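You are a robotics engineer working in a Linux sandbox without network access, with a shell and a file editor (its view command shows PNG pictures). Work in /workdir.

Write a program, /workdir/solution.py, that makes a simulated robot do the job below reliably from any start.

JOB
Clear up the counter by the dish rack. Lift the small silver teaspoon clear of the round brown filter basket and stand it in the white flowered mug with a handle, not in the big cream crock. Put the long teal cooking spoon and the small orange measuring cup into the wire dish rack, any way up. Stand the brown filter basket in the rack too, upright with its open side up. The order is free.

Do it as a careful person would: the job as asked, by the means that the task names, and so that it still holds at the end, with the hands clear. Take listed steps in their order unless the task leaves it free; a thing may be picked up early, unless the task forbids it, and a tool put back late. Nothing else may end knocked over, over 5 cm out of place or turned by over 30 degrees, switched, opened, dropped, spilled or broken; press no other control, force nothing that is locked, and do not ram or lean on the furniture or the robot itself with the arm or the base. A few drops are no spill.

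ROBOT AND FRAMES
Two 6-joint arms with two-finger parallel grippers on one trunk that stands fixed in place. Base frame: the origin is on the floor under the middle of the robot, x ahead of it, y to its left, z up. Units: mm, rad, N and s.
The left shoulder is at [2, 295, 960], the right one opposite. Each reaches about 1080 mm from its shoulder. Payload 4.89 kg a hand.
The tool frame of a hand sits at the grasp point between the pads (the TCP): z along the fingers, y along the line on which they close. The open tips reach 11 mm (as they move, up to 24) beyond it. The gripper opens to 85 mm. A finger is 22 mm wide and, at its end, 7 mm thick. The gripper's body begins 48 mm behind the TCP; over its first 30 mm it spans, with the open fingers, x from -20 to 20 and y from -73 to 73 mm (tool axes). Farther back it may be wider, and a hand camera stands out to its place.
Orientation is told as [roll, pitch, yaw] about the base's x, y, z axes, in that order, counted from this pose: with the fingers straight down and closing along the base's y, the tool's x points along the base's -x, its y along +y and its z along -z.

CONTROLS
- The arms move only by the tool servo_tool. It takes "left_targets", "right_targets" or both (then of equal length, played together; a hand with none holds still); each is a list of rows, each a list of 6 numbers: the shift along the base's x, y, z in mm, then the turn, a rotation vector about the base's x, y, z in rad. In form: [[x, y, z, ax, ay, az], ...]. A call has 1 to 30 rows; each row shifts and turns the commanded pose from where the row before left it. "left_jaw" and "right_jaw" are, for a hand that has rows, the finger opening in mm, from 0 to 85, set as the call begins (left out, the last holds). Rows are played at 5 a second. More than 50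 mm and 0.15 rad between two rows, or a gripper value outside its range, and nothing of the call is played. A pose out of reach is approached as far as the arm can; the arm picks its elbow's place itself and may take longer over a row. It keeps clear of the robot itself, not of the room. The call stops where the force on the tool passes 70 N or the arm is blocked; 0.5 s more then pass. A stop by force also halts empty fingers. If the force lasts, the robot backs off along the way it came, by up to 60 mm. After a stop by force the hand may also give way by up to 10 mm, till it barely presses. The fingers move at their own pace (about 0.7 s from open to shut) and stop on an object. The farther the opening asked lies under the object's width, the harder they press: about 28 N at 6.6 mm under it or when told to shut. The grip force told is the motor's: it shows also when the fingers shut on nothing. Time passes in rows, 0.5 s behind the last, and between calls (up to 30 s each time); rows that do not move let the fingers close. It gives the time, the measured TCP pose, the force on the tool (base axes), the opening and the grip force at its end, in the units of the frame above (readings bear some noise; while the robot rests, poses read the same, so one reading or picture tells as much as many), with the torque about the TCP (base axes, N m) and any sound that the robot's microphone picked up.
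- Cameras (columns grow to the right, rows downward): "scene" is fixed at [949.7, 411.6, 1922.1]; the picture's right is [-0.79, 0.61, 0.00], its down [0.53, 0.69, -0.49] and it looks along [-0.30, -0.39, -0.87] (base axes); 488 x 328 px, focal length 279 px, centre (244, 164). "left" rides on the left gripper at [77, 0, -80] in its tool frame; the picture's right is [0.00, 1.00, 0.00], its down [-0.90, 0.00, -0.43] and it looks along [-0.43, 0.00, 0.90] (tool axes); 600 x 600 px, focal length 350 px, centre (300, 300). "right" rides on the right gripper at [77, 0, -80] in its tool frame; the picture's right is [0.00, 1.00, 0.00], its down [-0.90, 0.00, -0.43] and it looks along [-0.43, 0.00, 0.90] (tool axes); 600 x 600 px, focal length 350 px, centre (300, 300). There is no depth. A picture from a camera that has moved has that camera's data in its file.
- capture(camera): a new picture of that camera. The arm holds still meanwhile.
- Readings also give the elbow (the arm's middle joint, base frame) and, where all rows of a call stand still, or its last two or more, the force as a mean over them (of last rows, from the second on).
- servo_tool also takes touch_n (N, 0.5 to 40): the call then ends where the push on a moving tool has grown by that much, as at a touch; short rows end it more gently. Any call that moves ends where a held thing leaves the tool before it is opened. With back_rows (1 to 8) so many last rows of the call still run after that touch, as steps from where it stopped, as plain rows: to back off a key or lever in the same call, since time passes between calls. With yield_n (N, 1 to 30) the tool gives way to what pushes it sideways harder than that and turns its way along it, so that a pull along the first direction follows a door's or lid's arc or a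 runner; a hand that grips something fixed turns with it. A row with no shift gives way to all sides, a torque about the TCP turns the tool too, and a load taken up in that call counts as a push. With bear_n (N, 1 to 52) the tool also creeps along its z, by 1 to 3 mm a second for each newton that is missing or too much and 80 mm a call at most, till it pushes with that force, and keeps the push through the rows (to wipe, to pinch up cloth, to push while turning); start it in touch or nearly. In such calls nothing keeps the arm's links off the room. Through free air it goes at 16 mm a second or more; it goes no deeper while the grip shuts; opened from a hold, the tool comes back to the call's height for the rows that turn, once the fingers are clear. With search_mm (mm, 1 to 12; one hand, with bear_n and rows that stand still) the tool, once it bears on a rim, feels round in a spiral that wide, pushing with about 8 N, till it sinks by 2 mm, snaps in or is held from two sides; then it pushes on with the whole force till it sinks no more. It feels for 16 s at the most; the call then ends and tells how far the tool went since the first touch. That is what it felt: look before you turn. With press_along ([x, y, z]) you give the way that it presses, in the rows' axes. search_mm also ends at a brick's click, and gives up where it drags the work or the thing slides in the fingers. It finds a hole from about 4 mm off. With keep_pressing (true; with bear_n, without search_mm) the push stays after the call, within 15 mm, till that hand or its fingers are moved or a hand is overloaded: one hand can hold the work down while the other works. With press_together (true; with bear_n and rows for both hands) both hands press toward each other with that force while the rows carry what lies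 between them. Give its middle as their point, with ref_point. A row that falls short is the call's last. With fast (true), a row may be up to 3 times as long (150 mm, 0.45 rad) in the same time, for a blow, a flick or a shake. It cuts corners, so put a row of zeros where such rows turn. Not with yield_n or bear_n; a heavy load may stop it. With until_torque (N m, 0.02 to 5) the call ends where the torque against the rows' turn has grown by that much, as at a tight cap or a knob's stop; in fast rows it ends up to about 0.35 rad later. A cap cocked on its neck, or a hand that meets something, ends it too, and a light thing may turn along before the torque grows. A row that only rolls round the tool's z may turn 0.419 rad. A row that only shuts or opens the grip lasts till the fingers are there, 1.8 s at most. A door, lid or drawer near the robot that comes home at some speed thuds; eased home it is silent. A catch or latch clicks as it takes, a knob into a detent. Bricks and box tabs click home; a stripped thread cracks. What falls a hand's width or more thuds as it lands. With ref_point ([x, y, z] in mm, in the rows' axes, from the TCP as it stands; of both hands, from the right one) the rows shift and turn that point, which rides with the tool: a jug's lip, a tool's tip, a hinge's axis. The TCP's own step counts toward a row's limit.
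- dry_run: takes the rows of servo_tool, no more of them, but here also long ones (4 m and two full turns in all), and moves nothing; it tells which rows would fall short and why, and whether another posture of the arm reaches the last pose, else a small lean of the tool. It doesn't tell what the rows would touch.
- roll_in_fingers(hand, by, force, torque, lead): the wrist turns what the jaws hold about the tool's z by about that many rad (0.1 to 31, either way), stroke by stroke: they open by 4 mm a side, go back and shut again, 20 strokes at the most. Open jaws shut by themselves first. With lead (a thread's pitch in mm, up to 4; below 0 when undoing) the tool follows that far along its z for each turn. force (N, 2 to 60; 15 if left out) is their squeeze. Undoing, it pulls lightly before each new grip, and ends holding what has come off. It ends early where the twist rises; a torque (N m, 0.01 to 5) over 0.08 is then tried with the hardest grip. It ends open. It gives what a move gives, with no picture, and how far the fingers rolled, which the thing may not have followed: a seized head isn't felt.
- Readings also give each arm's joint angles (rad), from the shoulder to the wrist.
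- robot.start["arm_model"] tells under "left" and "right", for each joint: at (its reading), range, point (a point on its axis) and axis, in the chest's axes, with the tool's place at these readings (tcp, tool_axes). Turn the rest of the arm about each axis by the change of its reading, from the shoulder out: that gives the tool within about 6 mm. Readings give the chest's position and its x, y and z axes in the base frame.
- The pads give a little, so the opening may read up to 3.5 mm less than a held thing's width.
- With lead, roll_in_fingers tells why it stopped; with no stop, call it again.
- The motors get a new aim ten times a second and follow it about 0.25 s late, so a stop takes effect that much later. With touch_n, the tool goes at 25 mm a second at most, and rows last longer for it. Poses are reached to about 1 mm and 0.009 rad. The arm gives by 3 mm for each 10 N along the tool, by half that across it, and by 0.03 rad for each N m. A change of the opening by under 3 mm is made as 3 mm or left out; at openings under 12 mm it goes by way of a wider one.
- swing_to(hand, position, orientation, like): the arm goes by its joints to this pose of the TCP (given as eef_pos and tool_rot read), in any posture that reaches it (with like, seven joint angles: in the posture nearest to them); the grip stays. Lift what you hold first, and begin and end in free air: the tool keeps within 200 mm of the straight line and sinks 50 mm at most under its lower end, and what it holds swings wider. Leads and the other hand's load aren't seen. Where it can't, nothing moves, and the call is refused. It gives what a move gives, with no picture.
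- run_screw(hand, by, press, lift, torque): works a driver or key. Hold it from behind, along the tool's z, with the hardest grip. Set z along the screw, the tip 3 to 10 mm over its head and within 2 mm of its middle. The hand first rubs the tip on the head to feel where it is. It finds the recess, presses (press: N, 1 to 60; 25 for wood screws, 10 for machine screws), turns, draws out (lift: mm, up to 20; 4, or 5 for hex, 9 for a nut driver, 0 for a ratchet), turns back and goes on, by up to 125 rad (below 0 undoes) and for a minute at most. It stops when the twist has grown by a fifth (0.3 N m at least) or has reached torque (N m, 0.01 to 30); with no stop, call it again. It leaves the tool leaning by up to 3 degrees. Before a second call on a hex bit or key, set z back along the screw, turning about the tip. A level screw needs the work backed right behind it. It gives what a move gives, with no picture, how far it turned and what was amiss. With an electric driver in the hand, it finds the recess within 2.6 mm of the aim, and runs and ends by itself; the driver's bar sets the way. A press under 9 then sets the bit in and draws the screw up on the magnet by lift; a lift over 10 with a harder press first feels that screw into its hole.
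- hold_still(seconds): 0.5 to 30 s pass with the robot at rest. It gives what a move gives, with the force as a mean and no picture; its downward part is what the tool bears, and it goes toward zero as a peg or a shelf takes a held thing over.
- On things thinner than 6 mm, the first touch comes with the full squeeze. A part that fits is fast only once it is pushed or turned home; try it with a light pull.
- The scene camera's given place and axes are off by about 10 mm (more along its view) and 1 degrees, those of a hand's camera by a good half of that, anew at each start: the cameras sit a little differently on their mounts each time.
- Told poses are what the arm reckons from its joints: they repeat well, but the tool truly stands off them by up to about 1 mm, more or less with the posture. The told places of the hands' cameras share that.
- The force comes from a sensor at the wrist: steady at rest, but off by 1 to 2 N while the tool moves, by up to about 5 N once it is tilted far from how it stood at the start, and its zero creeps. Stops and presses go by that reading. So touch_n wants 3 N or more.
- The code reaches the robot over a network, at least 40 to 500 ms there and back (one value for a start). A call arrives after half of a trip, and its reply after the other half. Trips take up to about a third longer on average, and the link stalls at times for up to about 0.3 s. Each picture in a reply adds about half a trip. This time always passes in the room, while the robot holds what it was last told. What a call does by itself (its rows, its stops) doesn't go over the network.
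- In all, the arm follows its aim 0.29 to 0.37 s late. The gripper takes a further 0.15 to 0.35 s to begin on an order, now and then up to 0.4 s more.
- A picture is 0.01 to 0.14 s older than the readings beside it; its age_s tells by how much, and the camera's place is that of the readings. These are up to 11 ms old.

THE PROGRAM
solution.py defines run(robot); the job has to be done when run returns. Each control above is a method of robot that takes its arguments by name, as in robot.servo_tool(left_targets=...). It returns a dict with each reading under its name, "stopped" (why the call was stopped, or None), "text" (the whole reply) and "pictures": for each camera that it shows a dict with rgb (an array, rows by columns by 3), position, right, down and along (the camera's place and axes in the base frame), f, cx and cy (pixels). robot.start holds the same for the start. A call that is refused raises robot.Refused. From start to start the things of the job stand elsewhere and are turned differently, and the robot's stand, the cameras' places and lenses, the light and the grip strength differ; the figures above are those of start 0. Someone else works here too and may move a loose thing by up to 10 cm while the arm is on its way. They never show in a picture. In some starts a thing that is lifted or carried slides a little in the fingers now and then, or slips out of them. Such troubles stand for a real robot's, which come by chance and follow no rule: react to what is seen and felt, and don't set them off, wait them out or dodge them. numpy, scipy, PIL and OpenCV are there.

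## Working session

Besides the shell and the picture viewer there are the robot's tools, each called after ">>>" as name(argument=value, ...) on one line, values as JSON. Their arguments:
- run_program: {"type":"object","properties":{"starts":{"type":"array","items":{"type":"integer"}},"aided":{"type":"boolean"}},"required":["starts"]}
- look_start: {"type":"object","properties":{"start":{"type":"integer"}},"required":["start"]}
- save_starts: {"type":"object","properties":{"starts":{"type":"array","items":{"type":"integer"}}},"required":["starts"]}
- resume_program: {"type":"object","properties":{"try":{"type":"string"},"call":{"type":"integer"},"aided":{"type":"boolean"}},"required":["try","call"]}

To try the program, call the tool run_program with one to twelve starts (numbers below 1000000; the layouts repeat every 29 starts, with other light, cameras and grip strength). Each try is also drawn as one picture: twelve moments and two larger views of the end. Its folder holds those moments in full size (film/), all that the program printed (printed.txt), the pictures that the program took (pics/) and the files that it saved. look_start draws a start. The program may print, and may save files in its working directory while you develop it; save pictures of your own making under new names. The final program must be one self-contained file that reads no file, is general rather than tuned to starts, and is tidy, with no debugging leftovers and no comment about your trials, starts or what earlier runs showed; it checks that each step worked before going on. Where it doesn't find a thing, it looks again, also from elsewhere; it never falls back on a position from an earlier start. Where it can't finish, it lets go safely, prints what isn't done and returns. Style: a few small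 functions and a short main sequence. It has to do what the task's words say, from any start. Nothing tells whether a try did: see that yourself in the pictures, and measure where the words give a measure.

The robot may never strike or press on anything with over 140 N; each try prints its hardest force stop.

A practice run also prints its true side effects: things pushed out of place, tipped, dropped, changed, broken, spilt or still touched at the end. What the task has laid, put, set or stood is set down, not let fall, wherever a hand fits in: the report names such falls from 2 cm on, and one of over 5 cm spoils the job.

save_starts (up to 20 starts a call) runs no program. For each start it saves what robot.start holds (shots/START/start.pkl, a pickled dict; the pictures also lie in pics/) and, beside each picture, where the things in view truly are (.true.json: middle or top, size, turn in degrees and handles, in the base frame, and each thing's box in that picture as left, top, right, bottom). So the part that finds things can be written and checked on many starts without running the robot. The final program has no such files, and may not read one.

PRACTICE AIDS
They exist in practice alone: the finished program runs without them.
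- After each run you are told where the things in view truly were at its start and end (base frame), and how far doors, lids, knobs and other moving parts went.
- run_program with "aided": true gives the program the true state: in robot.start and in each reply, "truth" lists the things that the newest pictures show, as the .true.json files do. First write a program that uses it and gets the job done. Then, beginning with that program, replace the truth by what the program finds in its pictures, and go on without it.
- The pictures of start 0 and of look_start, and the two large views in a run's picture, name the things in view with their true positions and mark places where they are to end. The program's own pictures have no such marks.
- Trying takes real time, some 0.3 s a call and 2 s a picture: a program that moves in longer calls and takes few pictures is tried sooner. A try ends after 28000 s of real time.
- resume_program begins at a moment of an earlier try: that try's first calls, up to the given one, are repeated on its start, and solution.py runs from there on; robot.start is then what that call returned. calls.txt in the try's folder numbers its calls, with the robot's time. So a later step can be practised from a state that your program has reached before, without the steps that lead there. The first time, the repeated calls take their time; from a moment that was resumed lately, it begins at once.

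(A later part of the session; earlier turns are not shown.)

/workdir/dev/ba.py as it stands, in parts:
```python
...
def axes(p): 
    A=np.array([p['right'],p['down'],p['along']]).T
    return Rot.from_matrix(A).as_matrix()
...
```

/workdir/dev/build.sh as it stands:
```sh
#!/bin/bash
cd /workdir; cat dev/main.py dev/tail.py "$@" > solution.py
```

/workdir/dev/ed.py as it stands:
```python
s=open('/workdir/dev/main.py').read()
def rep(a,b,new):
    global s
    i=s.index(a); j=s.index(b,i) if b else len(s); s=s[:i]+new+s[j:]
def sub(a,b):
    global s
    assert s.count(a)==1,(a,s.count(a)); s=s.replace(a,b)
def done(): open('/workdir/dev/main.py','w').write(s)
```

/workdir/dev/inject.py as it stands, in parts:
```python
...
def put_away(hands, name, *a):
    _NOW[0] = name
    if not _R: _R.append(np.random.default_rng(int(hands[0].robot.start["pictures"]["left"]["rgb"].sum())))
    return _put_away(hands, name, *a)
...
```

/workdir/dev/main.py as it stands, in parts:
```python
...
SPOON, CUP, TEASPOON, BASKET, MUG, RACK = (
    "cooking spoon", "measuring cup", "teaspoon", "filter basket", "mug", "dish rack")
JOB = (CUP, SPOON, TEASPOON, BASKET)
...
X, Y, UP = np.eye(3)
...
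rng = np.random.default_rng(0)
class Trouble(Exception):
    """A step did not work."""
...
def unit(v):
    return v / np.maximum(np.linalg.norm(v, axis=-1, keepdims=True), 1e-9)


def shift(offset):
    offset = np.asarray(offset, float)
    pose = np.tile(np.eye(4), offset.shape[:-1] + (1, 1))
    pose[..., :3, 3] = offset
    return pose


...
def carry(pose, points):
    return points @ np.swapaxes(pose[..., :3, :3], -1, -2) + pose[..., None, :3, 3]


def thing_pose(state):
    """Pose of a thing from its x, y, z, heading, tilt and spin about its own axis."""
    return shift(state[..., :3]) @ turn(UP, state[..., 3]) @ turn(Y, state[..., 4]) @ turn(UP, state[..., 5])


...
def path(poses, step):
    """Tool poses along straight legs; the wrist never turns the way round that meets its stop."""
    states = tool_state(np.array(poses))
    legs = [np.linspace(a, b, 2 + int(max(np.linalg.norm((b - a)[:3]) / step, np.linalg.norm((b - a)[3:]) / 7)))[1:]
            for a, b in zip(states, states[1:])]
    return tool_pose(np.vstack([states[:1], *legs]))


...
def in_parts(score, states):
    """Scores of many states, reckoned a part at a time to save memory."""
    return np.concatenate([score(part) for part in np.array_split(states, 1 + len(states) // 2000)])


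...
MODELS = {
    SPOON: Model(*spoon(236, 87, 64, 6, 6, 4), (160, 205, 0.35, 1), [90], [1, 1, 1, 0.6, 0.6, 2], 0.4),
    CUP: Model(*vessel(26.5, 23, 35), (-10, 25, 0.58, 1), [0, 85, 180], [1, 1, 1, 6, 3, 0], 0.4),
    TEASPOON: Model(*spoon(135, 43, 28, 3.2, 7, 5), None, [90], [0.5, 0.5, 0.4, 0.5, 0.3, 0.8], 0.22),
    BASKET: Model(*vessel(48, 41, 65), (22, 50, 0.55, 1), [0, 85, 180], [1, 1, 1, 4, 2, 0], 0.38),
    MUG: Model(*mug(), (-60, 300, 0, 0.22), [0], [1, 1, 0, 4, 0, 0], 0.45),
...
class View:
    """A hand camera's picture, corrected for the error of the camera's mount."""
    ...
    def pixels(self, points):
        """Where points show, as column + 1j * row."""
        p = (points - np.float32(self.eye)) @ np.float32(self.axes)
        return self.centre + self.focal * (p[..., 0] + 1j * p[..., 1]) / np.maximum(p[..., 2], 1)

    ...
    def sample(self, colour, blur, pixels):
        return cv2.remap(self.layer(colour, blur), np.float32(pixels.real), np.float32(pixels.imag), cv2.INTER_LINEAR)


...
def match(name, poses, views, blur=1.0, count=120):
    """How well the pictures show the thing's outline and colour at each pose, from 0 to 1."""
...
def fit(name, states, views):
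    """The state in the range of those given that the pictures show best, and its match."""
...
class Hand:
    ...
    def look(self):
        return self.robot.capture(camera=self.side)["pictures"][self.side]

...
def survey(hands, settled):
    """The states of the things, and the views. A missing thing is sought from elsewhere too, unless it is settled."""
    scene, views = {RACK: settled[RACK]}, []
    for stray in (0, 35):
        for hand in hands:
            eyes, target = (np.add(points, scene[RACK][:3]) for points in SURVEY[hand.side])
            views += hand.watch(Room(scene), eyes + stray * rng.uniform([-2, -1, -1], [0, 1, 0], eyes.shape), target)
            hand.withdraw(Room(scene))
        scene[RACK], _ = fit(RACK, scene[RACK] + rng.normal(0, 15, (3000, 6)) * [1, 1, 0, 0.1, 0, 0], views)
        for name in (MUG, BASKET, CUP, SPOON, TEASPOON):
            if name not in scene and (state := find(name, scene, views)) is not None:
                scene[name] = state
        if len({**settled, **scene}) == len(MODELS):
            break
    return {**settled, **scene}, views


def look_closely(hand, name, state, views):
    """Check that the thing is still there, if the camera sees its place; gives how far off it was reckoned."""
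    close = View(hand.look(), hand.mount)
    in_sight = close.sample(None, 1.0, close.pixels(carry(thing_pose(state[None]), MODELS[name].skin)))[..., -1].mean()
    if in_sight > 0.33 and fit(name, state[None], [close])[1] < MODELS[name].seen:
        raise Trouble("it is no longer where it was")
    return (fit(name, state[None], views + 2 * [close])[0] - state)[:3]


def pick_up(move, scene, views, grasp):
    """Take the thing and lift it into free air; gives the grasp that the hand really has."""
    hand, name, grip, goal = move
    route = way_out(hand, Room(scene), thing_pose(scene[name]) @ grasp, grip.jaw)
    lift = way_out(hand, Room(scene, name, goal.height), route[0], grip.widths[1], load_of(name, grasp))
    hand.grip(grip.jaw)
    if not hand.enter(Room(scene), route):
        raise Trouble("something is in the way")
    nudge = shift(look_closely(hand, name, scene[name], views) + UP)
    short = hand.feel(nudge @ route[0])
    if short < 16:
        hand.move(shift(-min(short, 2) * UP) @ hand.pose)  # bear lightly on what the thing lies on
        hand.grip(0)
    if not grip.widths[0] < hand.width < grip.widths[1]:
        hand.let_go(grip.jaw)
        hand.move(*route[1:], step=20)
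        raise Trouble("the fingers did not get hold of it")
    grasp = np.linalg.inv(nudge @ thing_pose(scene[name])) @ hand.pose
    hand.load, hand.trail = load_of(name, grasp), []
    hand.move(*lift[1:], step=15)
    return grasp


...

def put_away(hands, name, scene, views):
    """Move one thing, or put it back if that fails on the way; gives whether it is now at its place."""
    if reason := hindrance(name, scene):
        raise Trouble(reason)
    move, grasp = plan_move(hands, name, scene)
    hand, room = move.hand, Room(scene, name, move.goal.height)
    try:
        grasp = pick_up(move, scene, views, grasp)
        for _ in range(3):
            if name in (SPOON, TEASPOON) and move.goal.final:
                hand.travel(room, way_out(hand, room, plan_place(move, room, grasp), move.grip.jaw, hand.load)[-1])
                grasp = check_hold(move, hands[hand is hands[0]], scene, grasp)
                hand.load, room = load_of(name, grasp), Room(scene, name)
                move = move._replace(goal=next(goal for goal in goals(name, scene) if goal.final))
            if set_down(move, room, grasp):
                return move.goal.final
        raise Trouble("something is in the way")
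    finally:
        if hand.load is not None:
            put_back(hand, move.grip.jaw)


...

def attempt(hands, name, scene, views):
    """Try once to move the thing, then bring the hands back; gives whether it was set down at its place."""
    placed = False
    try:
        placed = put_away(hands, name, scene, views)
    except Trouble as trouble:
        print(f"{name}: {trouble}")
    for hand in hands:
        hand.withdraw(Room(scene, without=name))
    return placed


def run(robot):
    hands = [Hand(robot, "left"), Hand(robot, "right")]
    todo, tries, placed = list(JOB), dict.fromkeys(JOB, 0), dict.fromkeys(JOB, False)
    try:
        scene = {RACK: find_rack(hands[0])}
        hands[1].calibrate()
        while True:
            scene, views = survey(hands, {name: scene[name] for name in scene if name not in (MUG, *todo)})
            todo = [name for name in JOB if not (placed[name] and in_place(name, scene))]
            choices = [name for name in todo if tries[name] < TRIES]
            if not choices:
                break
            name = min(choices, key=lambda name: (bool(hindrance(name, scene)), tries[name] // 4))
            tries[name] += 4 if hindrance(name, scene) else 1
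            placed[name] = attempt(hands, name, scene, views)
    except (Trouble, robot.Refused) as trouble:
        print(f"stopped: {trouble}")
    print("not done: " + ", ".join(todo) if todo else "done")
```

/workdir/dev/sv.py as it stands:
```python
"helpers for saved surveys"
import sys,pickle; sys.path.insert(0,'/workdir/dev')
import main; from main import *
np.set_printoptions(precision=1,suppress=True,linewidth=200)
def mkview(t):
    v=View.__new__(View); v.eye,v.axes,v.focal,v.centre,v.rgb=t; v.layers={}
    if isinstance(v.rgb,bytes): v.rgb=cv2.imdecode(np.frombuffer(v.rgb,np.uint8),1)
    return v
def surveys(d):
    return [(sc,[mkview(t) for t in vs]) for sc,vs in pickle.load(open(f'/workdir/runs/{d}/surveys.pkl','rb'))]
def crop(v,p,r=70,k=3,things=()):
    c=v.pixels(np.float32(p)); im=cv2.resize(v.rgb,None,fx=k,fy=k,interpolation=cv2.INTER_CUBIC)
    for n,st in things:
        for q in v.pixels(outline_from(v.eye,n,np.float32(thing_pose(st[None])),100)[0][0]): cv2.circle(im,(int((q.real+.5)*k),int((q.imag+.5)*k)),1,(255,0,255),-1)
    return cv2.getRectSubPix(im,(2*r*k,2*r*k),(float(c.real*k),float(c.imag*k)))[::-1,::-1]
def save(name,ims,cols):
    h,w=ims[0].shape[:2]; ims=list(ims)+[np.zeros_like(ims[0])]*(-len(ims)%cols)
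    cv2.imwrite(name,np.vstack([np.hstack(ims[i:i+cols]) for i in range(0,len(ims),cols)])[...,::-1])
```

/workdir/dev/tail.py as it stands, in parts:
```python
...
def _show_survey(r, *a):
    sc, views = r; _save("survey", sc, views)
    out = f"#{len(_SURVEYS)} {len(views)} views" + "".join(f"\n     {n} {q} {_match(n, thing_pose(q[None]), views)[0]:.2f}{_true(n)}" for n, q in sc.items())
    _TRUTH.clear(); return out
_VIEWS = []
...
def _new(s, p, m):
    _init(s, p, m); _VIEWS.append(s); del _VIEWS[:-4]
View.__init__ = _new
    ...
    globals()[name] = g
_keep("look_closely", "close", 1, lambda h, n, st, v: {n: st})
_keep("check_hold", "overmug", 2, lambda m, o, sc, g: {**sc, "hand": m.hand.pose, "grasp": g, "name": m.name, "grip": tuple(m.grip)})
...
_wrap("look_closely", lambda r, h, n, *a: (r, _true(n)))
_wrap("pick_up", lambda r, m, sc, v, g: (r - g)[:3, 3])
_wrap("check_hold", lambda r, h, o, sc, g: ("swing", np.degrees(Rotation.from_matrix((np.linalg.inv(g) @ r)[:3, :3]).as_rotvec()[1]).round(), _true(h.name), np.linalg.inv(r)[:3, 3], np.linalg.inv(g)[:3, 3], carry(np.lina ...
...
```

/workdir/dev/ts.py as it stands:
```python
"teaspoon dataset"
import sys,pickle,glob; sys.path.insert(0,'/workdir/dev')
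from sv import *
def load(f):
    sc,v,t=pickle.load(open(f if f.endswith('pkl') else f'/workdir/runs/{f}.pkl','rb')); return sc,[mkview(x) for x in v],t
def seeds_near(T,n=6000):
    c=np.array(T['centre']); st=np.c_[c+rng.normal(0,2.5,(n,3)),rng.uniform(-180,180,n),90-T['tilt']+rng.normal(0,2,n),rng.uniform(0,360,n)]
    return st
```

```bash
cd /workdir; cat > dev/nudge2.py <<'E'
import sys,pickle; sys.path.insert(0,'/workdir/dev')
from ts import *
D=pickle.load(open('/tmp/nudge.pkl','rb'))
def new(n,st,close,sd=(4,4,1.5),k=0.02,blur=1.5):
    o=rng.normal(0,1,(4000,3)); 
    sc=in_parts(lambda p: match(n,shift(p*sd)@thing_pose(st),[close],blur),o)*np.exp(-k*(o**2).sum(1))
    return o[sc.argmax()]*sd, sc.max()
for name in JOB:
    print(name); R=[]
    for f,n,st,t,old,v in D:
        if n!=name: continue
        close=mkview(v); e=st[:3]-t
        if np.linalg.norm(e[:2])>15: continue
        r=close.axes[:,0]; nw,s=new(n,st,close)
        ins=close.sample(None,1.0,close.pixels(carry(thing_pose(st[None]),MODELS[n].skin)))[...,-1].mean()
        h=unit(np.cross(UP,r)); B=np.array([r,h,UP])
        R.append(np.r_[B@e,B@(e+old),B@(e+nw)])
        if len(sys.argv)>1: print('  ',f[:26].ljust(27),B@e,B@(e+old),B@(e+nw),round(s,2),round(float(ins),2))
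    R=np.array(R); print('  n',len(R),'mean',R.mean(0),'\n   sd',R.std(0),'\n  max',np.abs(R).max(0))
E
python3 dev/nudge2.py v
```

```text
measuring cup
   013_start0/close08.pkl      [-4.   0.2 -0.7] [-3.4  1.   0.5] [-3.6 -0.9  0.5] 0.65 0.98
   013_start10/close04.pkl     [-1.3 -0.6  0.5] [-1.6  0.   1.1] [-1.6  0.7  1.5] 0.64 0.97
   013_start11/close12.pkl     [ 0.8 -1.   2.8] [ 1.2 -0.6  1.5] [1.8 2.5 2.1] 0.66 1.0
   013_start16/close04.pkl     [-3.1  1.3  0.7] [-2.5  1.3 -0.1] [-2.6  2.4  0.2] 0.78 0.85
   013_start2/close04.pkl      [ 0.8 -0.6  0.2] [ 0.8 -0.5  0.2] [ 0.7 -0.3  0.7] 0.6 0.98
   013_start9/close04.pkl      [-0.1 -0.8  1.6] [ 0.4 -1.   0.1] [0.6 0.8 0.4] 0.66 1.0
   014_start100/close02.pkl    [0.1 0.7 0.9] [0.  0.4 2. ] [ 0.2 -1.1  1.8] 0.63 0.99
   014_start101/close02.pkl    [ 0.7  0.3 -0.8] [-0.2 -0.  -0.4] [-0.2 -1.3 -0.9] 0.61 1.0
   014_start101/close04.pkl    [-0.4 -0.9  0.7] [-0.2 -1.8  0.1] [-1.4 -2.5  0.5] 0.64 0.57
   014_start102/close02.pkl    [ 0.1 -1.8  0.1] [ 0.1 -1.9  0.6] [-0.3 -4.2  0.4] 0.64 1.0
   014_start102/close04.pkl    [-0.9  0.1  1.4] [-0.9  0.4  1.3] [-0.2  1.3  1. ] 0.69 0.49
   014_start103/close02.pkl    [-0.5 -1.8  0.8] [-0.6 -1.7 -0.4] [-0.2 -0.1  0.3] 0.7 0.85
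   014_start103/close04.pkl    [-0.3 -0.7  1.3] [-0.2 -0.4  0.8] [-0.6  0.4  1.9] 0.65 0.83
   014_start104/close02.pkl    [-0.9 -0.9 -0.1] [-1.3 -0.9  0.2] [-1.4  1.   0.4] 0.65 1.0
   014_start104/close04.pkl    [-1.  -0.3  0. ] [-0.9 -0.2 -0.9] [-0.7  1.9  0.3] 0.62 1.0
   014_start105/close02.pkl    [-0.5 -1.5  2.3] [ 0.6 -1.3  2.6] [ 1.1 -0.9  2.9] 0.66 0.99
   014_start106/close02.pkl    [-1.7 -2.2 -0.5] [-1.4 -2.2  0.5] [-0.8 -2.1  0.5] 0.52 1.0
   014_start106/close04.pkl    [-1.4  1.6  0.2] [-0.8  1.1  0.9] [-0.8  0.4  0.3] 0.48 1.0
   014_start107/close02.pkl    [-1.1  1.7 -1. ] [-1.2  1.9  0.1] [-1.4  1.6  0.1] 0.62 1.0
   014_start107/close04.pkl    [-1.8 -0.3 -1. ] [-2.  -0.7 -0. ] [-2.9 -1.1  0.1] 0.61 1.0
   021_start110/close02.pkl    [ 1.4 -0.1 -0.5] [ 0.9  0.3 -0.2] [ 0.5  1.4 -0.2] 0.67 1.0
   021_start111/close02.pkl    [0.4 0.6 0.8] [0.4 0.5 0.3] [0.2 2.4 1.4] 0.65 0.97
   021_start112/close02.pkl    [ 3.6 -0.7 -0.4] [ 2.8 -0.2  3.4] [ 0.3 -3.1  1.8] 0.5 1.0
   021_start113/close02.pkl    [0.1 0.2 1.7] [-0.4  0.5  1.6] [-0.5  0.9  2.1] 0.71 0.95
   021_start114/close02.pkl    [-1.3 -0.1  0.5] [-1.  -0.4  1.3] [-0.7 -1.8  0.5] 0.67 0.92
   021_start115/close02.pkl    [ 0.5 -0.3  0.9] [ 0.9 -0.1  0.9] [0.9 0.2 1.2] 0.66 0.98
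   023_start117/close02.pkl    [-0.5 -1.  -0.1] [-0.7 -1.1  1.1] [-1.1 -1.2  0.9] 0.67 0.98
   023_start118/close02.pkl    [-0.9 -1.7 -0.2] [-0.8 -1.6 -0.5] [-0.8 -0.2 -0.3] 0.63 1.0
   023_start119/close02.pkl    [-0.8  0.6 -1. ] [-1.8  1.1  1.3] [-1.8  0.6  1. ] 0.62 1.0
   023_start120/close02.pkl    [-0.6  0.3  0.6] [-0.5  0.1  0.1] [-0.2  0.2  0.7] 0.66 1.0
   023_start121/close02.pkl    [-0.3 -1.1 -0.2] [-0.4 -1.9 -0.2] [-0.5 -0.5  0.6] 0.6 1.0
   023_start122/close02.pkl    [ 1.9 -0.9 -0.4] [ 1.4 -0.8 -0.8] [ 1.7  0.8 -0.2] 0.64 1.0
   023_start123/close02.pkl    [ 0.8  0.1 -1.1] [ 0.6  0.3 -0.6] [0.6 1.5 0.1] 0.63 1.0
   023_start124/close02.pkl    [-0.7  1.5 -0.9] [-0.5  1.7 -1.7] [ 0.1  2.6 -1. ] 0.7 0.94
   023_start126/close02.pkl    [2.  1.3 0.4] [ 1.3  1.6 -0.3] [1.1 2.1 0.2] 0.67 1.0
   023_start127/close02.pkl    [-0.7 -1.6 -0.7] [-0.8 -1.3  1. ] [ 0.3 -4.2  0.6] 0.58 1.0
   025_start203/close02.pkl    [ 0.5 -1.   2.1] [ 1.4 -0.4 -0.5] [1.5 1.5 0.9] 0.63 1.0
   025_start207/close04.pkl    [-1.2 -0.7 -1.8] [-1.7 -0.9 -0.1] [-2.  -1.7 -0.3] 0.65 1.0
  n 38 mean [-0.3 -0.3  0.2 -0.3 -0.2  0.4 -0.4 -0.   0.7] 
   sd [1.3 1.  1.  1.2 1.1 1.  1.2 1.8 0.8] 
  max [4.  2.2 2.8 3.4 2.2 3.4 3.6 4.2 2.9]
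cooking spoon
   013_start0/close02.pkl      [-1.4 -1.3  1.1] [-2.4 -2.  -2.5] [-3.2  1.   0.9] 0.6 0.42
   013_start0/close04.pkl      [-3.6 -1.3  1.1] [-3.9 -0.6  0.9] [-3.8 -1.2 -0.1] 0.55 0.42
   013_start10/close02.pkl     [1.4 1.1 0.3] [ 1.2  1.2 -0.5] [1.3 0.7 0.5] 0.69 0.46
   013_start11/close02.pkl     [1.7 0.6 3.4] [ 0.7  0.5 -2.7] [-0.3  1.3  1.3] 0.51 0.43
   013_start11/close04.pkl     [1.6 0.9 1.6] [ 0.9  0.3 -0.2] [-0.4  1.1  1.7] 0.53 0.43
   013_start11/close06.pkl     [1.7 0.6 1.5] [ 1.1  0.1 -0.3] [-0.6  1.1  1.6] 0.54 0.43
   013_start11/close08.pkl     [1.5 0.1 2.4] [ 0.3  0.4 -1.6] [-1.5  1.2  2.5] 0.53 0.42
   013_start11/close10.pkl     [1.  1.  1.8] [-0.5  0.8 -5.6] [-1.3  1.   0.6] 0.52 0.43
   013_start16/close02.pkl     [-1.1 -1.7  0.5] [-2.1 -1.8 -1.6] [-2.5 -2.   0.5] 0.64 0.43
   013_start2/close02.pkl      [0.2 1.8 1.3] [-0.   1.8 -1.2] [-0.   3.2  0.8] 0.57 0.43
   013_start9/close02.pkl      [ 0.2 -0.7  0.4] [-0.4 -0.7 -3.8] [-1.  -1.9  0.2] 0.6 0.42
   014_start101/close06.pkl    [ 1.   1.9 -1. ] [-0.1  1.9 -4.8] [-0.2 -0.7 -1.3] 0.57 0.4
   014_start101/close08.pkl    [ 1.   1.7 -0.9] [ 0.3  1.8 -0.2] [-0.6  2.5 -2. ] 0.57 0.41
   014_start103/close06.pkl    [ 1.1 -0.4 -1.1] [ 0.  -0.2 -4.3] [-0.7 -6.9 -2.9] 0.59 0.39
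   014_start103/close08.pkl    [0.8 0.5 1.6] [0.5 0.3 2.2] [-0.5  1.4 -0.2] 0.53 0.38
   014_start104/close06.pkl    [-0.2  0.5 -0.5] [-0.3  0.5 -0.6] [-0.3  3.  -1.3] 0.54 0.4
   014_start104/close08.pkl    [-0.6  0.5  0.4] [-0.5  0.4 -0.2] [-0.5  2.1 -0.3] 0.59 0.4
   014_start106/close06.pkl    [-0.7 -0.6 -0.9] [-0.9 -0.6 -1.1] [-1.   1.3 -1.8] 0.53 0.41
   014_start106/close08.pkl    [ 0.2 -0.4  0.8] [ 0.  -0.4  0.8] [-0.2 -0.2 -1.1] 0.56 0.4
   014_start107/close06.pkl    [-0.6  0.4 -2.4] [-1.   0.4 -3.4] [-1.2 -8.1 -1.5] 0.53 0.43
   014_start107/close08.pkl    [-0.5 -0.2 -0.7] [-0.4 -0.4 -1.1] [-0.7 -0.7 -1.4] 0.61 0.43
   021_start110/close04.pkl    [-0.3  2.5 -1.9] [-0.4  2.6 -2.8] [-0.3 -0.5 -2.5] 0.66 0.42
   021_start110/close06.pkl    [-0.   3.  -0.1] [ 0.3  2.8 -1. ] [ 0.5  2.7 -2.1] 0.64 0.4
   021_start111/close04.pkl    [-0.4  1.3 -0.9] [-1.   1.3 -2.9] [-1.1 -1.  -1. ] 0.58 0.4
   021_start111/close06.pkl    [-0.6  2.3  1.6] [-0.7  2.3  1.3] [-1.   7.6  0.8] 0.56 0.4
   021_start112/close04.pkl    [ 1.8  4.8 -1.6] [ 1.6  4.7 -3.3] [ 1.8  8.2 -2.8] 0.5 0.38
   021_start112/close06.pkl    [1.8 4.1 0.8] [ 2.2  3.9 -0.1] [ 2.4  6.  -0.7] 0.54 0.38
   021_start113/close04.pkl    [-0.3  0.6  1.5] [-0.1  0.5  2.2] [ 0.3 -7.5  0.8] 0.62 0.45
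   021_start113/close06.pkl    [-0.9  1.1  2.8] [-0.4  0.8  2. ] [0.2 0.8 2.4] 0.74 0.49
   021_start114/close04.pkl    [ 0.1  0.  -0.4] [ 0.   0.  -0.9] [ 0.2  0.5 -1.6] 0.62 0.43
   021_start114/close06.pkl    [-0.4 -0.4  0.1] [ 0.1 -0.5 -0.6] [ 0.6 -2.1 -1.2] 0.64 0.42
   021_start115/close04.pkl    [0.7 1.6 0.9] [0.7 1.6 0.8] [ 0.7  1.7 -0.4] 0.63 0.43
   021_start115/close06.pkl    [-0.1  1.6  1.3] [ 0.6  1.2 -0.5] [ 1.4 -0.8  0.5] 0.64 0.42
   023_start117/close04.pkl    [ 0.8  0.7 -0.9] [ 0.7  0.7 -1.5] [ 0.8  3.1 -2.2] 0.59 0.4
   023_start117/close06.pkl    [ 0.3  0.4 -0.5] [ 0.4  0.5 -0.9] [ 0.4 -1.  -1.2] 0.6 0.4
   023_start123/close04.pkl    [-0.6  2.2 -0.9] [-0.3  2.  -0.4] [ 0.1  2.5 -1.8] 0.54 0.39
   023_start123/close06.pkl    [-0.5  2.2 -1.2] [-0.1  2.  -1.9] [ 0.1  6.  -1.5] 0.57 0.37
   025_start203/close04.pkl    [ 3.  -0.3 -0.5] [ 0.5 -0.6 -9.1] [-1.2 -1.7 -1.3] 0.59 0.43
   025_start203/close06.pkl    [ 3.1 -0.2  0.1] [ 0.9 -0.6 -7.3] [-0.9 -1.2 -2. ] 0.58 0.43
   025_start207/close06.pkl    [-1.4  0.4 -2.9] [-0.5  0.4 -2.1] [ 0.  -0.1 -3.8] 0.55 0.42
   025_start207/close08.pkl    [-0.5 -1.3 -2. ] [ 0.1 -1.2 -3.1] [ 0.8  1.  -4.2] 0.59 0.42
  n 41 mean [ 0.3  0.8  0.2 -0.1  0.7 -1.6 -0.3  0.6 -0.7] 
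   sd [1.2 1.4 1.4 1.  1.4 2.3 1.2 3.3 1.6] 
  max [3.6 4.8 3.4 3.9 4.7 9.1 3.8 8.2 4.2]
teaspoon
   013_start0/close10.pkl      [ 0.1  4.6 -0.4] [-1.4  2.8 -1.4] [-1.6  0.2  0.1] 0.49 0.85
   013_start10/close06.pkl     [-1.4 -0.9 -1.2] [-0.7  0.3 -0.1] [-0.6  0.9 -1. ] 0.54 0.82
   013_start11/close14.pkl     [-0.5 -0.6  0.9] [1.6 0.3 1.8] [ 1.5 -0.6 -1.2] 0.39 0.8
   013_start16/close06.pkl     [ 1.4  3.3 -1. ] [-0.9  4.4 -3.7] [-1.3  4.1 -0.3] 0.55 0.73
   013_start2/close06.pkl      [ 0.6 -1.1 -1.3] [-0.3  0.1 -2.9] [-0.2  1.5 -2.5] 0.44 0.85
   013_start9/close06.pkl      [0.4 0.8 0. ] [-0.4  1.  -1.9] [-0.3  1.4 -1.4] 0.4 0.87
   014_start103/close10.pkl    [0.7 1.5 1.4] [-1.3 -0.3 -1.2] [-1.1 -0.6  0.3] 0.5 0.78
   014_start103/close14.pkl    [-0.4  1.  -3.2] [-1.  -0.  -4.3] [-1.1 -0.3 -2.8] 0.38 0.76
   014_start103/close16.pkl    [-1.7  1.  -3.6] [-1.1 -1.4 -0.8] [-1. -0. -4.] 0.42 0.76
   014_start103/close18.pkl    [-2.1  1.4 -2.4] [-1.4  1.6  0.8] [-1.4 -1.2 -2.8] 0.39 0.85
   014_start103/close20.pkl    [-1.4  0.9 -3.6] [-1.3  1.3 -2.3] [-1.1 -0.6 -2.8] 0.37 0.85
   014_start104/close10.pkl    [ 0.7  2.5 -0.9] [ 0.4  0.9 -1.7] [ 0.3  0.7 -1.7] 0.47 0.89
   014_start106/close10.pkl    [0.1 1.5 0.1] [-0.7  0.3 -1. ] [-0.5  0.3 -1.1] 0.36 0.87
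   014_start107/close10.pkl    [ 0.4  1.4 -2.4] [-0.7  0.3 -4. ] [-0.4  0.4 -4.1] 0.46 0.85
   019_start104/close02.pkl    [-1.1  3.3  1.8] [-0.5  7.3 -2.2] [-0.8  7.2  0.9] 0.3 0.82
   019_start104/close04.pkl    [-0.2  0.1 -2.8] [ 0.8  2.2 -6.8] [ 0.4  1.4 -2.6] 0.34 0.82
   019_start104/close06.pkl    [-0.9 -0.4 -3.2] [-0.  -0.7 -4.3] [-0.3 -0.5 -2.9] 0.32 0.8
   019_start104/close12.pkl    [-0.6 -1.5 -2.1] [-1.  -2.3 -3.1] [-2.7 -1.   0.1] 0.37 0.29
   019_start104/close15.pkl    [-1.7 -0.8 -2.9] [-1.5 -0.9 -3.5] [-1.3  1.8 -2.3] 0.12 0.76
   019_start104/close17.pkl    [-2.4 -1.5 -3.3] [-1.  -0.7 -3.1] [-2.5 -2.4 -5. ] 0.08 0.76
   020_start107/close02.pkl    [ 2.8  2.6 -0.8] [ 3.6  2.1 -1. ] [ 4.4  1.7 -0.7] 0.49 0.29
   020_start107/close04.pkl    [ 2.8 -3.2 -2.1] [ 2.8 -3.4 -1.5] [-2.5 -5.5 -1.4] 0.05 0.22
   021_start110/close09.pkl    [ 1.  -0.2 -1.6] [ 0.8 -1.3 -1.2] [ 0.8 -0.8 -2. ] 0.44 0.84
   021_start111/close09.pkl    [2.1 0.7 1.5] [1.2 1.2 1.1] [1.  0.3 1.2] 0.45 0.82
   021_start112/close09.pkl    [-1.9 -3.4  0.3] [ 1.2 -1.9  4.3] [ 1.1 -2.3 -0.3] 0.44 0.87
   021_start113/close09.pkl    [1.5 0.3 2.4] [-0.9 -0.4 -0. ] [-0.8 -0.8  1.1] 0.55 0.89
   021_start114/close09.pkl    [ 0.4  2.2 -0. ] [-0.9  1.6 -0.6] [-1.1  1.7 -0.2] 0.49 0.82
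   021_start115/close09.pkl    [0.3 0.6 0.2] [-0.1  1.2  0.3] [-0.2  1.2 -0.8] 0.53 0.84
   023_start117/close09.pkl    [-1.   1.7  0.1] [-0.5  1.5 -0.1] [-0.4  0.5 -0.3] 0.42 0.92
   023_start123/close09.pkl    [ 1.4 -0.4 -1.2] [ 0.5 -1.8 -2.3] [ 0.1  1.2 -1.1] 0.56 0.8
  n 30 mean [-0.   0.6 -1.  -0.2  0.5 -1.6 -0.5  0.3 -1.4] 
   sd [1.4 1.8 1.7 1.2 2.  2.1 1.3 2.1 1.5] 
  max [2.8 4.6 3.6 3.6 7.3 6.8 4.4 7.2 5. ]
filter basket
   013_start0/close13.pkl      [-2.8  3.2 -0.6] [-2.3  3.8 -0.3] [-2.7  0.4 -0.2] 0.54 0.91
   013_start10/close09.pkl     [-1.1 -1.4  0.3] [-1.4 -0.9  0. ] [-1.5 -0.8 -0.3] 0.48 0.92
   013_start11/close17.pkl     [-0.9 -1.   2.7] [ 0.  -2.3  0. ] [2.1 0.1 1.2] 0.54 1.0
   013_start2/close16.pkl      [ 0.3  0.5 -0.1] [ 0.5 -0.1 -0.4] [ 1.5 -0.4 -0.3] 0.55 0.96
   013_start9/close09.pkl      [-0.9  0.8  1.1] [ 0.6 -0.4  0.2] [ 0.9 -0.4 -0.3] 0.54 0.96
   014_start103/close23.pkl    [-1.1  0.   1.9] [-0.8 -0.1  1.7] [-0.3 -0.5 -0.3] 0.56 0.95
   014_start103/close25.pkl    [-1.2  0.5  1.7] [-0.8  0.   1.2] [1.2 0.6 1. ] 0.55 0.75
   019_start104/close10.pkl    [-1.6  0.8  0.8] [-0.9  0.9  1.1] [-0.1  0.5 -0.1] 0.47 0.92
   020_start107/close07.pkl    [2.2 1.6 1.5] [2.7 1.4 0.2] [3.7 2.5 0.5] 0.5 0.99
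   021_start110/close12.pkl    [ 0.3 -0.5 -0.3] [ 0.6 -0.  -0.6] [ 0.7 -0.  -0.7] 0.55 0.99
   021_start111/close14.pkl    [0.  0.6 0.7] [0.3 0.6 0.1] [0.5 0.6 0.1] 0.45 0.87
   021_start112/close12.pkl    [ 2.3 -1.9  0. ] [ 2.4 -1.9  0.5] [ 1.5 -1.1  2.7] 0.54 1.0
   021_start113/close12.pkl    [-0.9  1.1  2.3] [-0.5  0.2  1.9] [-0.  -0.5  1.6] 0.5 0.87
   021_start114/close12.pkl    [-1.6  1.6  1.1] [-1.4  1.4  1.5] [-1.4  0.7  1.2] 0.53 0.8
   021_start115/close12.pkl    [-1.2 -0.   0.4] [-0.  -0.7  0.5] [ 0.2 -0.2  0.2] 0.52 0.86
   022_start10/close02.pkl     [ 4.1  0.8 -1.1] [ 4.3 -0.5 -4.3] [ 4.4 -1.5  0.2] 0.43 0.75
   022_start10/close04.pkl     [-2.1 -2.4  0.8] [-1.8 -2.4 -0. ] [ 0.  -3.6  0.2] 0.54 0.88
   023_start117/close12.pkl    [-0.9 -1.  -0.1] [-1.3 -1.  -0.1] [-1.8 -1.2 -0.2] 0.53 0.87
   023_start123/close12.pkl    [ 0.1 -0.  -0.9] [ 0.3  0.2 -0.9] [ 0.5 -0.4 -1.2] 0.49 0.91
  n 19 mean [-0.4  0.2  0.6  0.  -0.1  0.1  0.5 -0.3  0.3] 
   sd [1.6 1.3 1.  1.6 1.4 1.3 1.7 1.2 0.9] 
  max [4.1 3.2 2.7 4.3 3.8 4.3 4.4 3.6 2.7]
```

```bash
cd /workdir; cat > dev/nudge3.py <<'E'
import sys,pickle; sys.path.insert(0,'/workdir/dev')
from ts import *
D=pickle.load(open('/tmp/nudge.pkl','rb'))
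def prior(n,st,close,sd,k,blur):
    o=rng.normal(0,1,(2000,3)); 
    sc=match(n,shift(o*sd)@thing_pose(st),[close],blur)*np.exp(-k*(o**2).sum(1))
    return o[sc.argmax()]*sd
def line(n,st,close,k,blur):
    a=np.linspace(-8,8,33); o=a[:,None]*close.axes[:,0]
    return o[(match(n,shift(o)@thing_pose(st),[close],blur)*(1-k*np.abs(a))).argmax()]
M={'none':lambda n,st,c:np.zeros(3),'p.05':lambda n,st,c:prior(n,st,c,[3,3,1],0.05,2),'p.1':lambda n,st,c:prior(n,st,c,[3,3,1],0.1,2),
 'flat.05':lambda n,st,c:prior(n,st,c,[3,3,0],0.05,2),'line':lambda n,st,c:line(n,st,c,0.02,2),'line3':lambda n,st,c:line(n,st,c,0.02,3)}
for name in JOB:
    R={m:[] for m in M}
    for f,n,st,t,old,v in D:
        if n!=name: continue
        close=mkview(v); e=st[:3]-t
        if np.linalg.norm(e[:2])>15: continue
        ins=close.sample(None,1.0,close.pixels(carry(thing_pose(st[None]),MODELS[n].skin)))[...,-1].mean()
        if ins<0.33 or 'close15' in f or 'close17' in f and n==TEASPOON: continue
        r=close.axes[:,0]; B=np.array([r,unit(np.cross(UP,r)),UP])
        for m in M: R[m].append(B@(e+M[m](n,st,close)))
    print(name)
    for m in M: r=np.array(R[m]); print('  ',m.ljust(8),'rms',np.sqrt((r**2).mean(0)).round(2).tolist(),'max',np.abs(r).max(0))
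E
python3 dev/nudge3.py
```

```text
measuring cup
   none     rms [1.38, 1.04, 1.06] max [4.  2.2 2.8]
   p.05     rms [1.33, 1.7, 0.93] max [3.6 5.1 2.6]
   p.1      rms [1.25, 1.44, 0.98] max [3.3 3.8 2.4]
   flat.05  rms [1.35, 1.94, 1.06] max [3.7 6.4 2.8]
   line     rms [1.26, 1.04, 1.06] max [3.5 2.2 2.8]
   line3    rms [1.27, 1.04, 1.06] max [3.5 2.2 2.8]
cooking spoon
   none     rms [1.27, 1.58, 1.41] max [3.6 4.8 3.4]
   p.05     rms [1.18, 1.79, 1.4] max [3.9 4.6 3.4]
   p.1      rms [1.19, 1.8, 1.44] max [3.8 4.5 3.3]
   flat.05  rms [1.2, 1.82, 1.41] max [3.8 4.3 3.4]
   line     rms [1.2, 1.58, 1.34] max [3.6 4.8 2.9]
   line3    rms [1.19, 1.58, 1.35] max [3.6 4.8 2.9]
teaspoon
   none     rms [1.13, 1.82, 1.89] max [2.1 4.6 3.6]
   p.05     rms [0.88, 1.46, 1.93] max [1.6 4.4 3.9]
   p.1      rms [0.92, 1.73, 1.84] max [1.8 5.1 3.8]
   flat.05  rms [0.9, 1.6, 1.89] max [1.7 5.1 3.6]
   line     rms [0.88, 1.82, 1.9] max [1.5 4.6 3.7]
   line3    rms [0.94, 1.82, 1.9] max [1.9 4.6 3.6]
filter basket
   none     rms [1.66, 1.32, 1.21] max [4.1 3.2 2.7]
   p.05     rms [1.83, 1.35, 1.07] max [4.3 3.4 2.3]
   p.1      rms [1.72, 1.2, 1.06] max [4.2 3.3 2.4]
   flat.05  rms [1.97, 1.34, 1.21] max [4.5 4.1 2.7]
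   line     rms [1.8, 1.32, 1.19] max [4.6 3.2 2.6]
   line3    rms [1.71, 1.32, 1.2] max [4.1 3.2 2.6]
```

```bash
cd /workdir; cat > /tmp/e.py <<'E'
import sys; sys.path.insert(0,'/workdir/dev')
import ed; from ed import *
rep("def look_closely(","def pick_up(",'''def look_closely(hand, name, state):
    """Check that the thing is still there, if the camera sees its place; gives its offset along the closing line."""
    close, pose = View(hand.look(), hand.mount), thing_pose(state[None])
    if close.sample(None, 1.0, close.pixels(carry(pose, MODELS[name].skin)))[..., -1].mean() < 0.33:
        return np.zeros(3)
    if fit(name, state[None], [close])[1] < MODELS[name].seen:
        raise Trouble("it is no longer where it was")
    aside = np.linspace(-8, 8, 33)
    offsets = aside[:, None] * hand.pose[:3, 1]
    return offsets[np.argmax(match(name, shift(offsets) @ pose, [close], blur=2.0) * (1 - np.abs(aside) / 50))]


''')
sub("def pick_up(move, scene, views, grasp):","def pick_up(move, scene, grasp):")
sub("look_closely(hand, name, scene[name], views)","look_closely(hand, name, scene[name])")
sub("if short < 16:","if short < 18:")
sub("def put_away(hands, name, scene, views):","def put_away(hands, name, scene):")
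sub("pick_up(move, scene, views, grasp)\n","pick_up(move, scene, grasp)\n")
sub("def attempt(hands, name, scene, views):","def attempt(hands, name, scene):")
sub("placed = put_away(hands, name, scene, views)","placed = put_away(hands, name, scene)")
sub("attempt(hands, name, scene, views)\n","attempt(hands, name, scene)\n")
sub("scene, views = survey(","scene = survey(")
sub("return {**settled, **scene}, views","return {**settled, **scene}")
sub("The states of the things, and the views. A missing","The states of the things. A missing")
done()
t=open('/workdir/dev/tail.py').read()
for a,b in [("sc, views = r; _save","sc, views = r, _VIEWS[-6:]; _save"),("del _VIEWS[:-4]","del _VIEWS[:-6]"),("lambda h, n, st, v: {n: st}","lambda h, n, st: {n: st}"),("lambda r, m, sc, v, g:","lambda r, m, sc, g:")]:
    assert t.count(a)==1,a; t=t.replace(a,b)
open('/workdir/dev/tail.py','w').write(t)
E
python3 /tmp/e.py; grep -n "views" dev/resume.py dev/inject.py; cat dev/resume.py; cat dev/inject.py; grep -h -A1 "look_closely" runs/02[135]_*/log.txt | grep -c "touch_n"
```

```text
def run(robot):
    global JOB
    JOB = ONLY
    p = _Proxy(robot)
    p.start = {**robot.start, "pictures": {s: robot.capture(camera=s)["pictures"][s] for s in ("left", "right")}}
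    _run(p)

# ---- dev only: open the jaws once on the way, to practise the recovery
import os
_DROP, _NOW, _R = set(DROPS), [None], []
_put_away = put_away
def put_away(hands, name, *a):
    _NOW[0] = name
    if not _R: _R.append(np.random.default_rng(int(hands[0].robot.start["pictures"]["left"]["rgb"].sum())))
    return _put_away(hands, name, *a)
_travel = Hand.travel
def _t(self, room, goal):
    if self.load is not None and _NOW[0] in _DROP and room.height > 0:
        _DROP.discard(_NOW[0]); poses = path([self.pose, goal], 10); k = _R[0].integers(len(poses)); w = self.width
        self.move(poses[k]); self.let_go(min(85, w + 14)); self.grip(0); log("INJECTED", _NOW[0], k, len(poses))
        raise Trouble("injected drop")
    return _travel(self, room, goal)
Hand.travel = _t
60
```

```bash
cd /workdir; cat > dev/shorts.py <<'E'
"how far above the planned grasp the fingers stopped, per thing"
import sys,re,glob,numpy as np
def vec(s): return np.array([float(x) for x in re.findall(r'-?\d+\.?\d*',s)])
R={}
for f in sorted(sum([glob.glob(p+'/log.txt') for p in sys.argv[1:]],[])):
    L=open(f).read().split('\n'); plans=[]
    for i,l in enumerate(L):
        if l.startswith('plan_grasp'):
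            m=re.match(r"plan_grasp \('(\w+)', '([\w ]+)', (\w+), (\d+), np.float64\((.*?)\), array\((.*?)\)\)",l); plans.append((float(m[5]),m[2],m[3],vec(m[6])))
        if l.startswith('survey'): plans=[]
        if l.startswith('look_closely (') and plans:
            c,n,fin,p=min(plans,key=lambda p:p[0]); q=vec(re.search(r'\[(.*?)\]',L[i+1])[1])
            w=[re.search(r' w (\S+) (\S+)',x) for x in L[i+2:i+4] if "_jaw': 0" in x]
            R.setdefault((n,fin),[]).append((round(float(q[2]-p[2]),1),float(w[0][1]) if w else None))
for k,v in R.items(): print(k,v)
E
python3 dev/shorts.py 'runs/02[135]_*'
```

```text
('measuring cup', 'True') [(0.9, 53.0), (1.8, 52.9), (4.8, 53.3), (1.0, 53.6), (1.2, 53.1), (1.3, 52.0), (2.0, 53.2), (-0.3, 51.9), (3.9, 53.2), (0.9, 53.1), (0.7, 52.4), (-0.3, 52.7), (1.7, 53.2), (1.5, 53.3), (1.2, 51.9), (3.3, 52.8), (-0.5, 53.5), (1.2, 51.9)]
('cooking spoon', 'False') [(11.7, 12.1), (10.7, 11.9), (12.2, 12.0), (9.0, 12.1), (11.0, 11.9), (8.3, 12.0), (10.9, 12.0), (10.6, 12.0), (10.7, None), (10.0, None), (9.3, None), (10.6, None), (10.2, None), (10.5, None), (10.1, None), (10.2, None), (12.5, 12.0)]
('cooking spoon', 'True') [(-1.0, 11.7), (-0.4, 11.5), (1.4, 11.5), (-0.1, 12.1), (-0.9, 11.6), (-0.1, 11.7), (0.8, 11.6), (0.9, 11.5), (-0.7, 11.6)]
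('teaspoon', 'True') [(0.7, 14.4), (0.3, 14.4), (3.0, 14.4), (-2.8, 14.3), (-0.7, 14.5), (0.3, 14.3), (-0.4, 14.4), (0.2, 14.5)]
('filter basket', 'True') [(1.1, 6.6), (-1.1, 6.1), (2.0, 7.2), (1.9, 5.6), (0.7, 5.6), (1.4, 5.7), (1.6, 6.0), (2.3, 6.0)]
```

```bash
cd /workdir; cp dev/main.py dev/main_v7.py; dev/build.sh
```

```text
(no output)
```

>>> run_program(starts=[203,209,210,211,212,213,214,215], aided=true)

```text
start 203: the program ran to its end; ended at 669 s after 228 calls; force stops 0; side effects: none; picture: runs/026_start203/film.png
truly, at the start (base frame, mm): teaspoon middle [860.0, -142.0, 969.0], turned 180.0 degrees; mug middle [795.0, -367.0, 948.0], turned 134.0 degrees; cooking spoon middle [695.0, 97.0, 911.0], turned -177.0 degrees; dish rack top [905.0, 135.0, 911.0], turned 180.0 degrees; coffee filter basket middle [860.0, -140.0, 933.0], turned 180.0 degrees; quarter cup measure middle [659.0, -188.0, 918.0], turned 90.0 degrees
truly, at the end (base frame, mm): mug middle [795.0, -367.0, 948.0], turned 134.0 degrees; cooking spoon middle [888.0, 199.0, 919.0], turned -83.0 degrees; dish rack top [905.0, 135.0, 911.0], turned 180.0 degrees; coffee filter basket middle [824.0, 75.0, 945.0], turned 175.0 degrees; quarter cup measure middle [913.0, 123.0, 930.0], turned 148.0 degrees
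truly, parts that move: glass cupboard left door turns from 0 (shut) to 95 (open) degrees: 0 at the start, 0 to 0 on the way, 0 at the end; towel drawer slides from 0 (shut) to 402 (open) mm: -0 at the start, -0 to -0 on the way, -0 at the end
filter basket: it is no longer where it was
done

start 209: the program ran to its end; ended at 573 s after 193 calls; force stops 0; side effects: none; picture: runs/026_start209/film.png
truly, at the start (base frame, mm): teaspoon middle [860.0, -92.0, 969.0], turned 180.0 degrees; mug middle [767.0, -329.0, 948.0], turned -111.0 degrees; cooking spoon middle [695.0, 147.0, 911.0], turned -177.0 degrees; dish rack top [905.0, 185.0, 911.0], turned 180.0 degrees; coffee filter basket middle [860.0, -90.0, 933.0], turned 180.0 degrees; quarter cup measure middle [762.0, -127.0, 918.0], turned 28.0 degrees
truly, at the end (base frame, mm): teaspoon middle [786.0, -308.0, 963.0], turned 105.0 degrees; mug middle [767.0, -329.0, 948.0], turned -111.0 degrees; cooking spoon middle [894.0, 252.0, 919.0], turned -83.0 degrees; dish rack top [905.0, 185.0, 911.0], turned 180.0 degrees; coffee filter basket middle [832.0, 129.0, 945.0], turned 164.0 degrees; quarter cup measure middle [906.0, 175.0, 930.0], turned 66.0 degrees; peppercorns jar middle [665.0, -570.0, 943.0], turned -150.0 degrees
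truly, parts that move: glass cupboard left door turns from 0 (shut) to 95 (open) degrees: 0 at the start, 0 to 0 on the way, 0 at the end
done

start 210: the program ran to its end; ended at 588 s after 194 calls; force stops 0; side effects: none; picture: runs/026_start210/film.png
truly, at the start (base frame, mm): teaspoon middle [860.0, -142.0, 969.0], turned 180.0 degrees; mug middle [748.0, -425.0, 948.0], turned 171.0 degrees; cooking spoon middle [695.0, 97.0, 911.0], turned -177.0 degrees; dish rack top [905.0, 135.0, 911.0], turned 180.0 degrees; coffee filter basket middle [860.0, -140.0, 933.0], turned 180.0 degrees; quarter cup measure middle [737.0, -239.0, 918.0], turned 96.0 degrees
truly, at the end (base frame, mm): mug middle [748.0, -425.0, 948.0], turned 171.0 degrees; cooking spoon middle [890.0, 201.0, 919.0], turned -83.0 degrees; dish rack top [905.0, 135.0, 911.0], turned 180.0 degrees; coffee filter basket middle [824.0, 76.0, 945.0], turned 173.0 degrees; quarter cup measure middle [908.0, 122.0, 930.0], turned 117.0 degrees
truly, parts that move: glass cupboard left door turns from 0 (shut) to 95 (open) degrees: 0 at the start, 0 to 0 on the way, 0 at the end
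done

start 211: the program ran to its end; ended at 653 s after 218 calls; force stops 0; side effects: none; picture: runs/026_start211/film.png
truly, at the start (base frame, mm): teaspoon middle [810.0, -141.0, 969.0], turned 180.0 degrees; mug middle [790.0, -328.0, 948.0], turned -54.0 degrees; cooking spoon middle [645.0, 97.0, 911.0], turned -177.0 degrees; dish rack top [855.0, 135.0, 911.0], turned 180.0 degrees; coffee filter basket middle [810.0, -140.0, 933.0], turned 180.0 degrees; quarter cup measure middle [604.0, -165.0, 918.0], turned -161.0 degrees
truly, at the end (base frame, mm): teaspoon middle [795.0, -310.0, 967.0], turned 73.0 degrees; mug middle [790.0, -328.0, 948.0], turned -54.0 degrees; cooking spoon middle [839.0, 204.0, 919.0], turned -83.0 degrees; dish rack top [855.0, 135.0, 911.0], turned -180.0 degrees; coffee filter basket middle [777.0, 80.0, 945.0], turned 160.0 degrees; quarter cup measure middle [864.0, 126.0, 930.0], turned -110.0 degrees; glass cupboard left door middle [838.0, -326.0, 1459.0], turned to 0.0 degrees (shut 0.0, open 95.0); peppercorns jar middle [615.0, -620.0, 943.0], turned -150.0 degrees
truly, parts that move: glass cupboard left door turns from 0 (shut) to 95 (open) degrees: 0 at the start, 0 to 0 on the way, 0 at the end; towel drawer slides from 0 (shut) to 402 (open) mm: -0 at the start, -0 to -0 on the way, -0 at the end
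cooking spoon: it slipped out of the fingers
done

start 212: the program ran to its end; ended at 621 s after 194 calls; force stops 0; side effects: none; picture: runs/026_start212/film.png
truly, at the start (base frame, mm): teaspoon middle [910.0, -192.0, 969.0], turned 180.0 degrees; mug middle [890.0, -415.0, 948.0], turned 107.0 degrees; cooking spoon middle [745.0, 47.0, 911.0], turned -177.0 degrees; dish rack top [955.0, 85.0, 911.0], turned 180.0 degrees; coffee filter basket middle [910.0, -190.0, 933.0], turned 180.0 degrees; quarter cup measure middle [719.0, -271.0, 918.0], turned 127.0 degrees
truly, at the end (base frame, mm): teaspoon middle [911.0, -436.0, 965.0], turned 68.0 degrees; mug middle [890.0, -415.0, 948.0], turned 107.0 degrees; cooking spoon middle [941.0, 152.0, 919.0], turned -87.0 degrees; dish rack top [955.0, 85.0, 911.0], turned 180.0 degrees; coffee filter basket middle [879.0, 24.0, 945.0], turned 175.0 degrees; quarter cup measure middle [970.0, 75.0, 930.0], turned 142.0 degrees
truly, parts that move: glass cupboard left door turns from 0 (shut) to 95 (open) degrees: 0 at the start, 0 to 0 on the way, 0 at the end; towel drawer slides from 0 (shut) to 402 (open) mm: -0 at the start, -0 to -0 on the way, -0 at the end
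done

start 213: the program ran to its end; ended at 903 s after 278 calls; force stops 0; side effects: none; picture: runs/026_start213/film.png
truly, at the start (base frame, mm): teaspoon middle [860.0, -141.0, 969.0], turned 180.0 degrees; mug middle [766.0, -444.0, 948.0], turned 22.0 degrees; cooking spoon middle [695.0, 97.0, 911.0], turned -177.0 degrees; dish rack top [905.0, 135.0, 911.0], turned 180.0 degrees; coffee filter basket middle [860.0, -140.0, 933.0], turned 180.0 degrees; quarter cup measure middle [664.0, -284.0, 918.0], turned 153.0 degrees
truly, at the end (base frame, mm): teaspoon middle [768.0, -453.0, 969.0], turned 168.0 degrees; mug middle [766.0, -444.0, 948.0], turned 22.0 degrees; cooking spoon middle [891.0, 203.0, 919.0], turned -83.0 degrees; dish rack top [905.0, 135.0, 911.0], turned 180.0 degrees; coffee filter basket middle [828.0, 77.0, 945.0], turned 162.0 degrees; quarter cup measure middle [915.0, 127.0, 930.0], turned -159.0 degrees
truly, parts that move: glass cupboard left door turns from 0 (shut) to 95 (open) degrees: 0 at the start, 0 to 0 on the way, 0 at the end; towel drawer slides from 0 (shut) to 402 (open) mm: -0 at the start, -0 to -0 on the way, -0 at the end; glass cupboard right door turns from 0 (shut) to 95 (open) degrees: 0 at the start, 0 to 0 on the way, 0 at the end
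teaspoon: the teaspoon was not found
teaspoon: the teaspoon was not found
not done: teaspoon

start 214: the program ran to its end; ended at 658 s after 214 calls; force stops 0; side effects: none; picture: runs/026_start214/film.png
truly, at the start (base frame, mm): teaspoon middle [910.0, -141.0, 969.0], turned 180.0 degrees; mug middle [768.0, -423.0, 948.0], turned -156.0 degrees; cooking spoon middle [745.0, 97.0, 911.0], turned -177.0 degrees; dish rack top [955.0, 135.0, 911.0], turned 180.0 degrees; coffee filter basket middle [910.0, -140.0, 933.0], turned 180.0 degrees; quarter cup measure middle [847.0, -260.0, 918.0], turned 110.0 degrees
truly, at the end (base frame, mm): teaspoon middle [800.0, -413.0, 966.0], turned 118.0 degrees; mug middle [768.0, -423.0, 948.0], turned -156.0 degrees; cooking spoon middle [949.0, 207.0, 919.0], turned -85.0 degrees; coffee filter basket middle [891.0, 80.0, 945.0], turned -161.0 degrees; quarter cup measure middle [957.0, 129.0, 930.0], turned -166.0 degrees
truly, parts that move: glass cupboard left door turns from 0 (shut) to 95 (open) degrees: 0 at the start, 0 to 0 on the way, 0 at the end; towel drawer slides from 0 (shut) to 402 (open) mm: -0 at the start, -0 to -0 on the way, -0 at the end
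filter basket: it is no longer where it was
done

start 215: the program ran to its end; ended at 688 s after 219 calls; force stops 0; side effects: none; picture: runs/026_start215/film.png
truly, at the start (base frame, mm): teaspoon middle [860.0, -141.0, 969.0], turned 180.0 degrees; mug middle [784.0, -358.0, 948.0], turned -109.0 degrees; cooking spoon middle [695.0, 97.0, 911.0], turned -177.0 degrees; dish rack top [905.0, 135.0, 911.0], turned 180.0 degrees; coffee filter basket middle [860.0, -140.0, 933.0], turned 180.0 degrees; quarter cup measure middle [751.0, -223.0, 918.0], turned -44.0 degrees
truly, at the end (base frame, mm): teaspoon middle [805.0, -337.0, 966.0], turned 68.0 degrees; mug middle [784.0, -358.0, 948.0], turned -109.0 degrees; cooking spoon middle [894.0, 202.0, 919.0], turned -83.0 degrees; dish rack top [905.0, 135.0, 911.0], turned 180.0 degrees; coffee filter basket middle [827.0, 73.0, 945.0], turned 167.0 degrees; quarter cup measure middle [915.0, 122.0, 930.0], turned -22.0 degrees
truly, parts that move: glass cupboard left door turns from 0 (shut) to 95 (open) degrees: 0 at the start, 0 to 0 on the way, 0 at the end
cooking spoon: it slipped out of the fingers
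done
```

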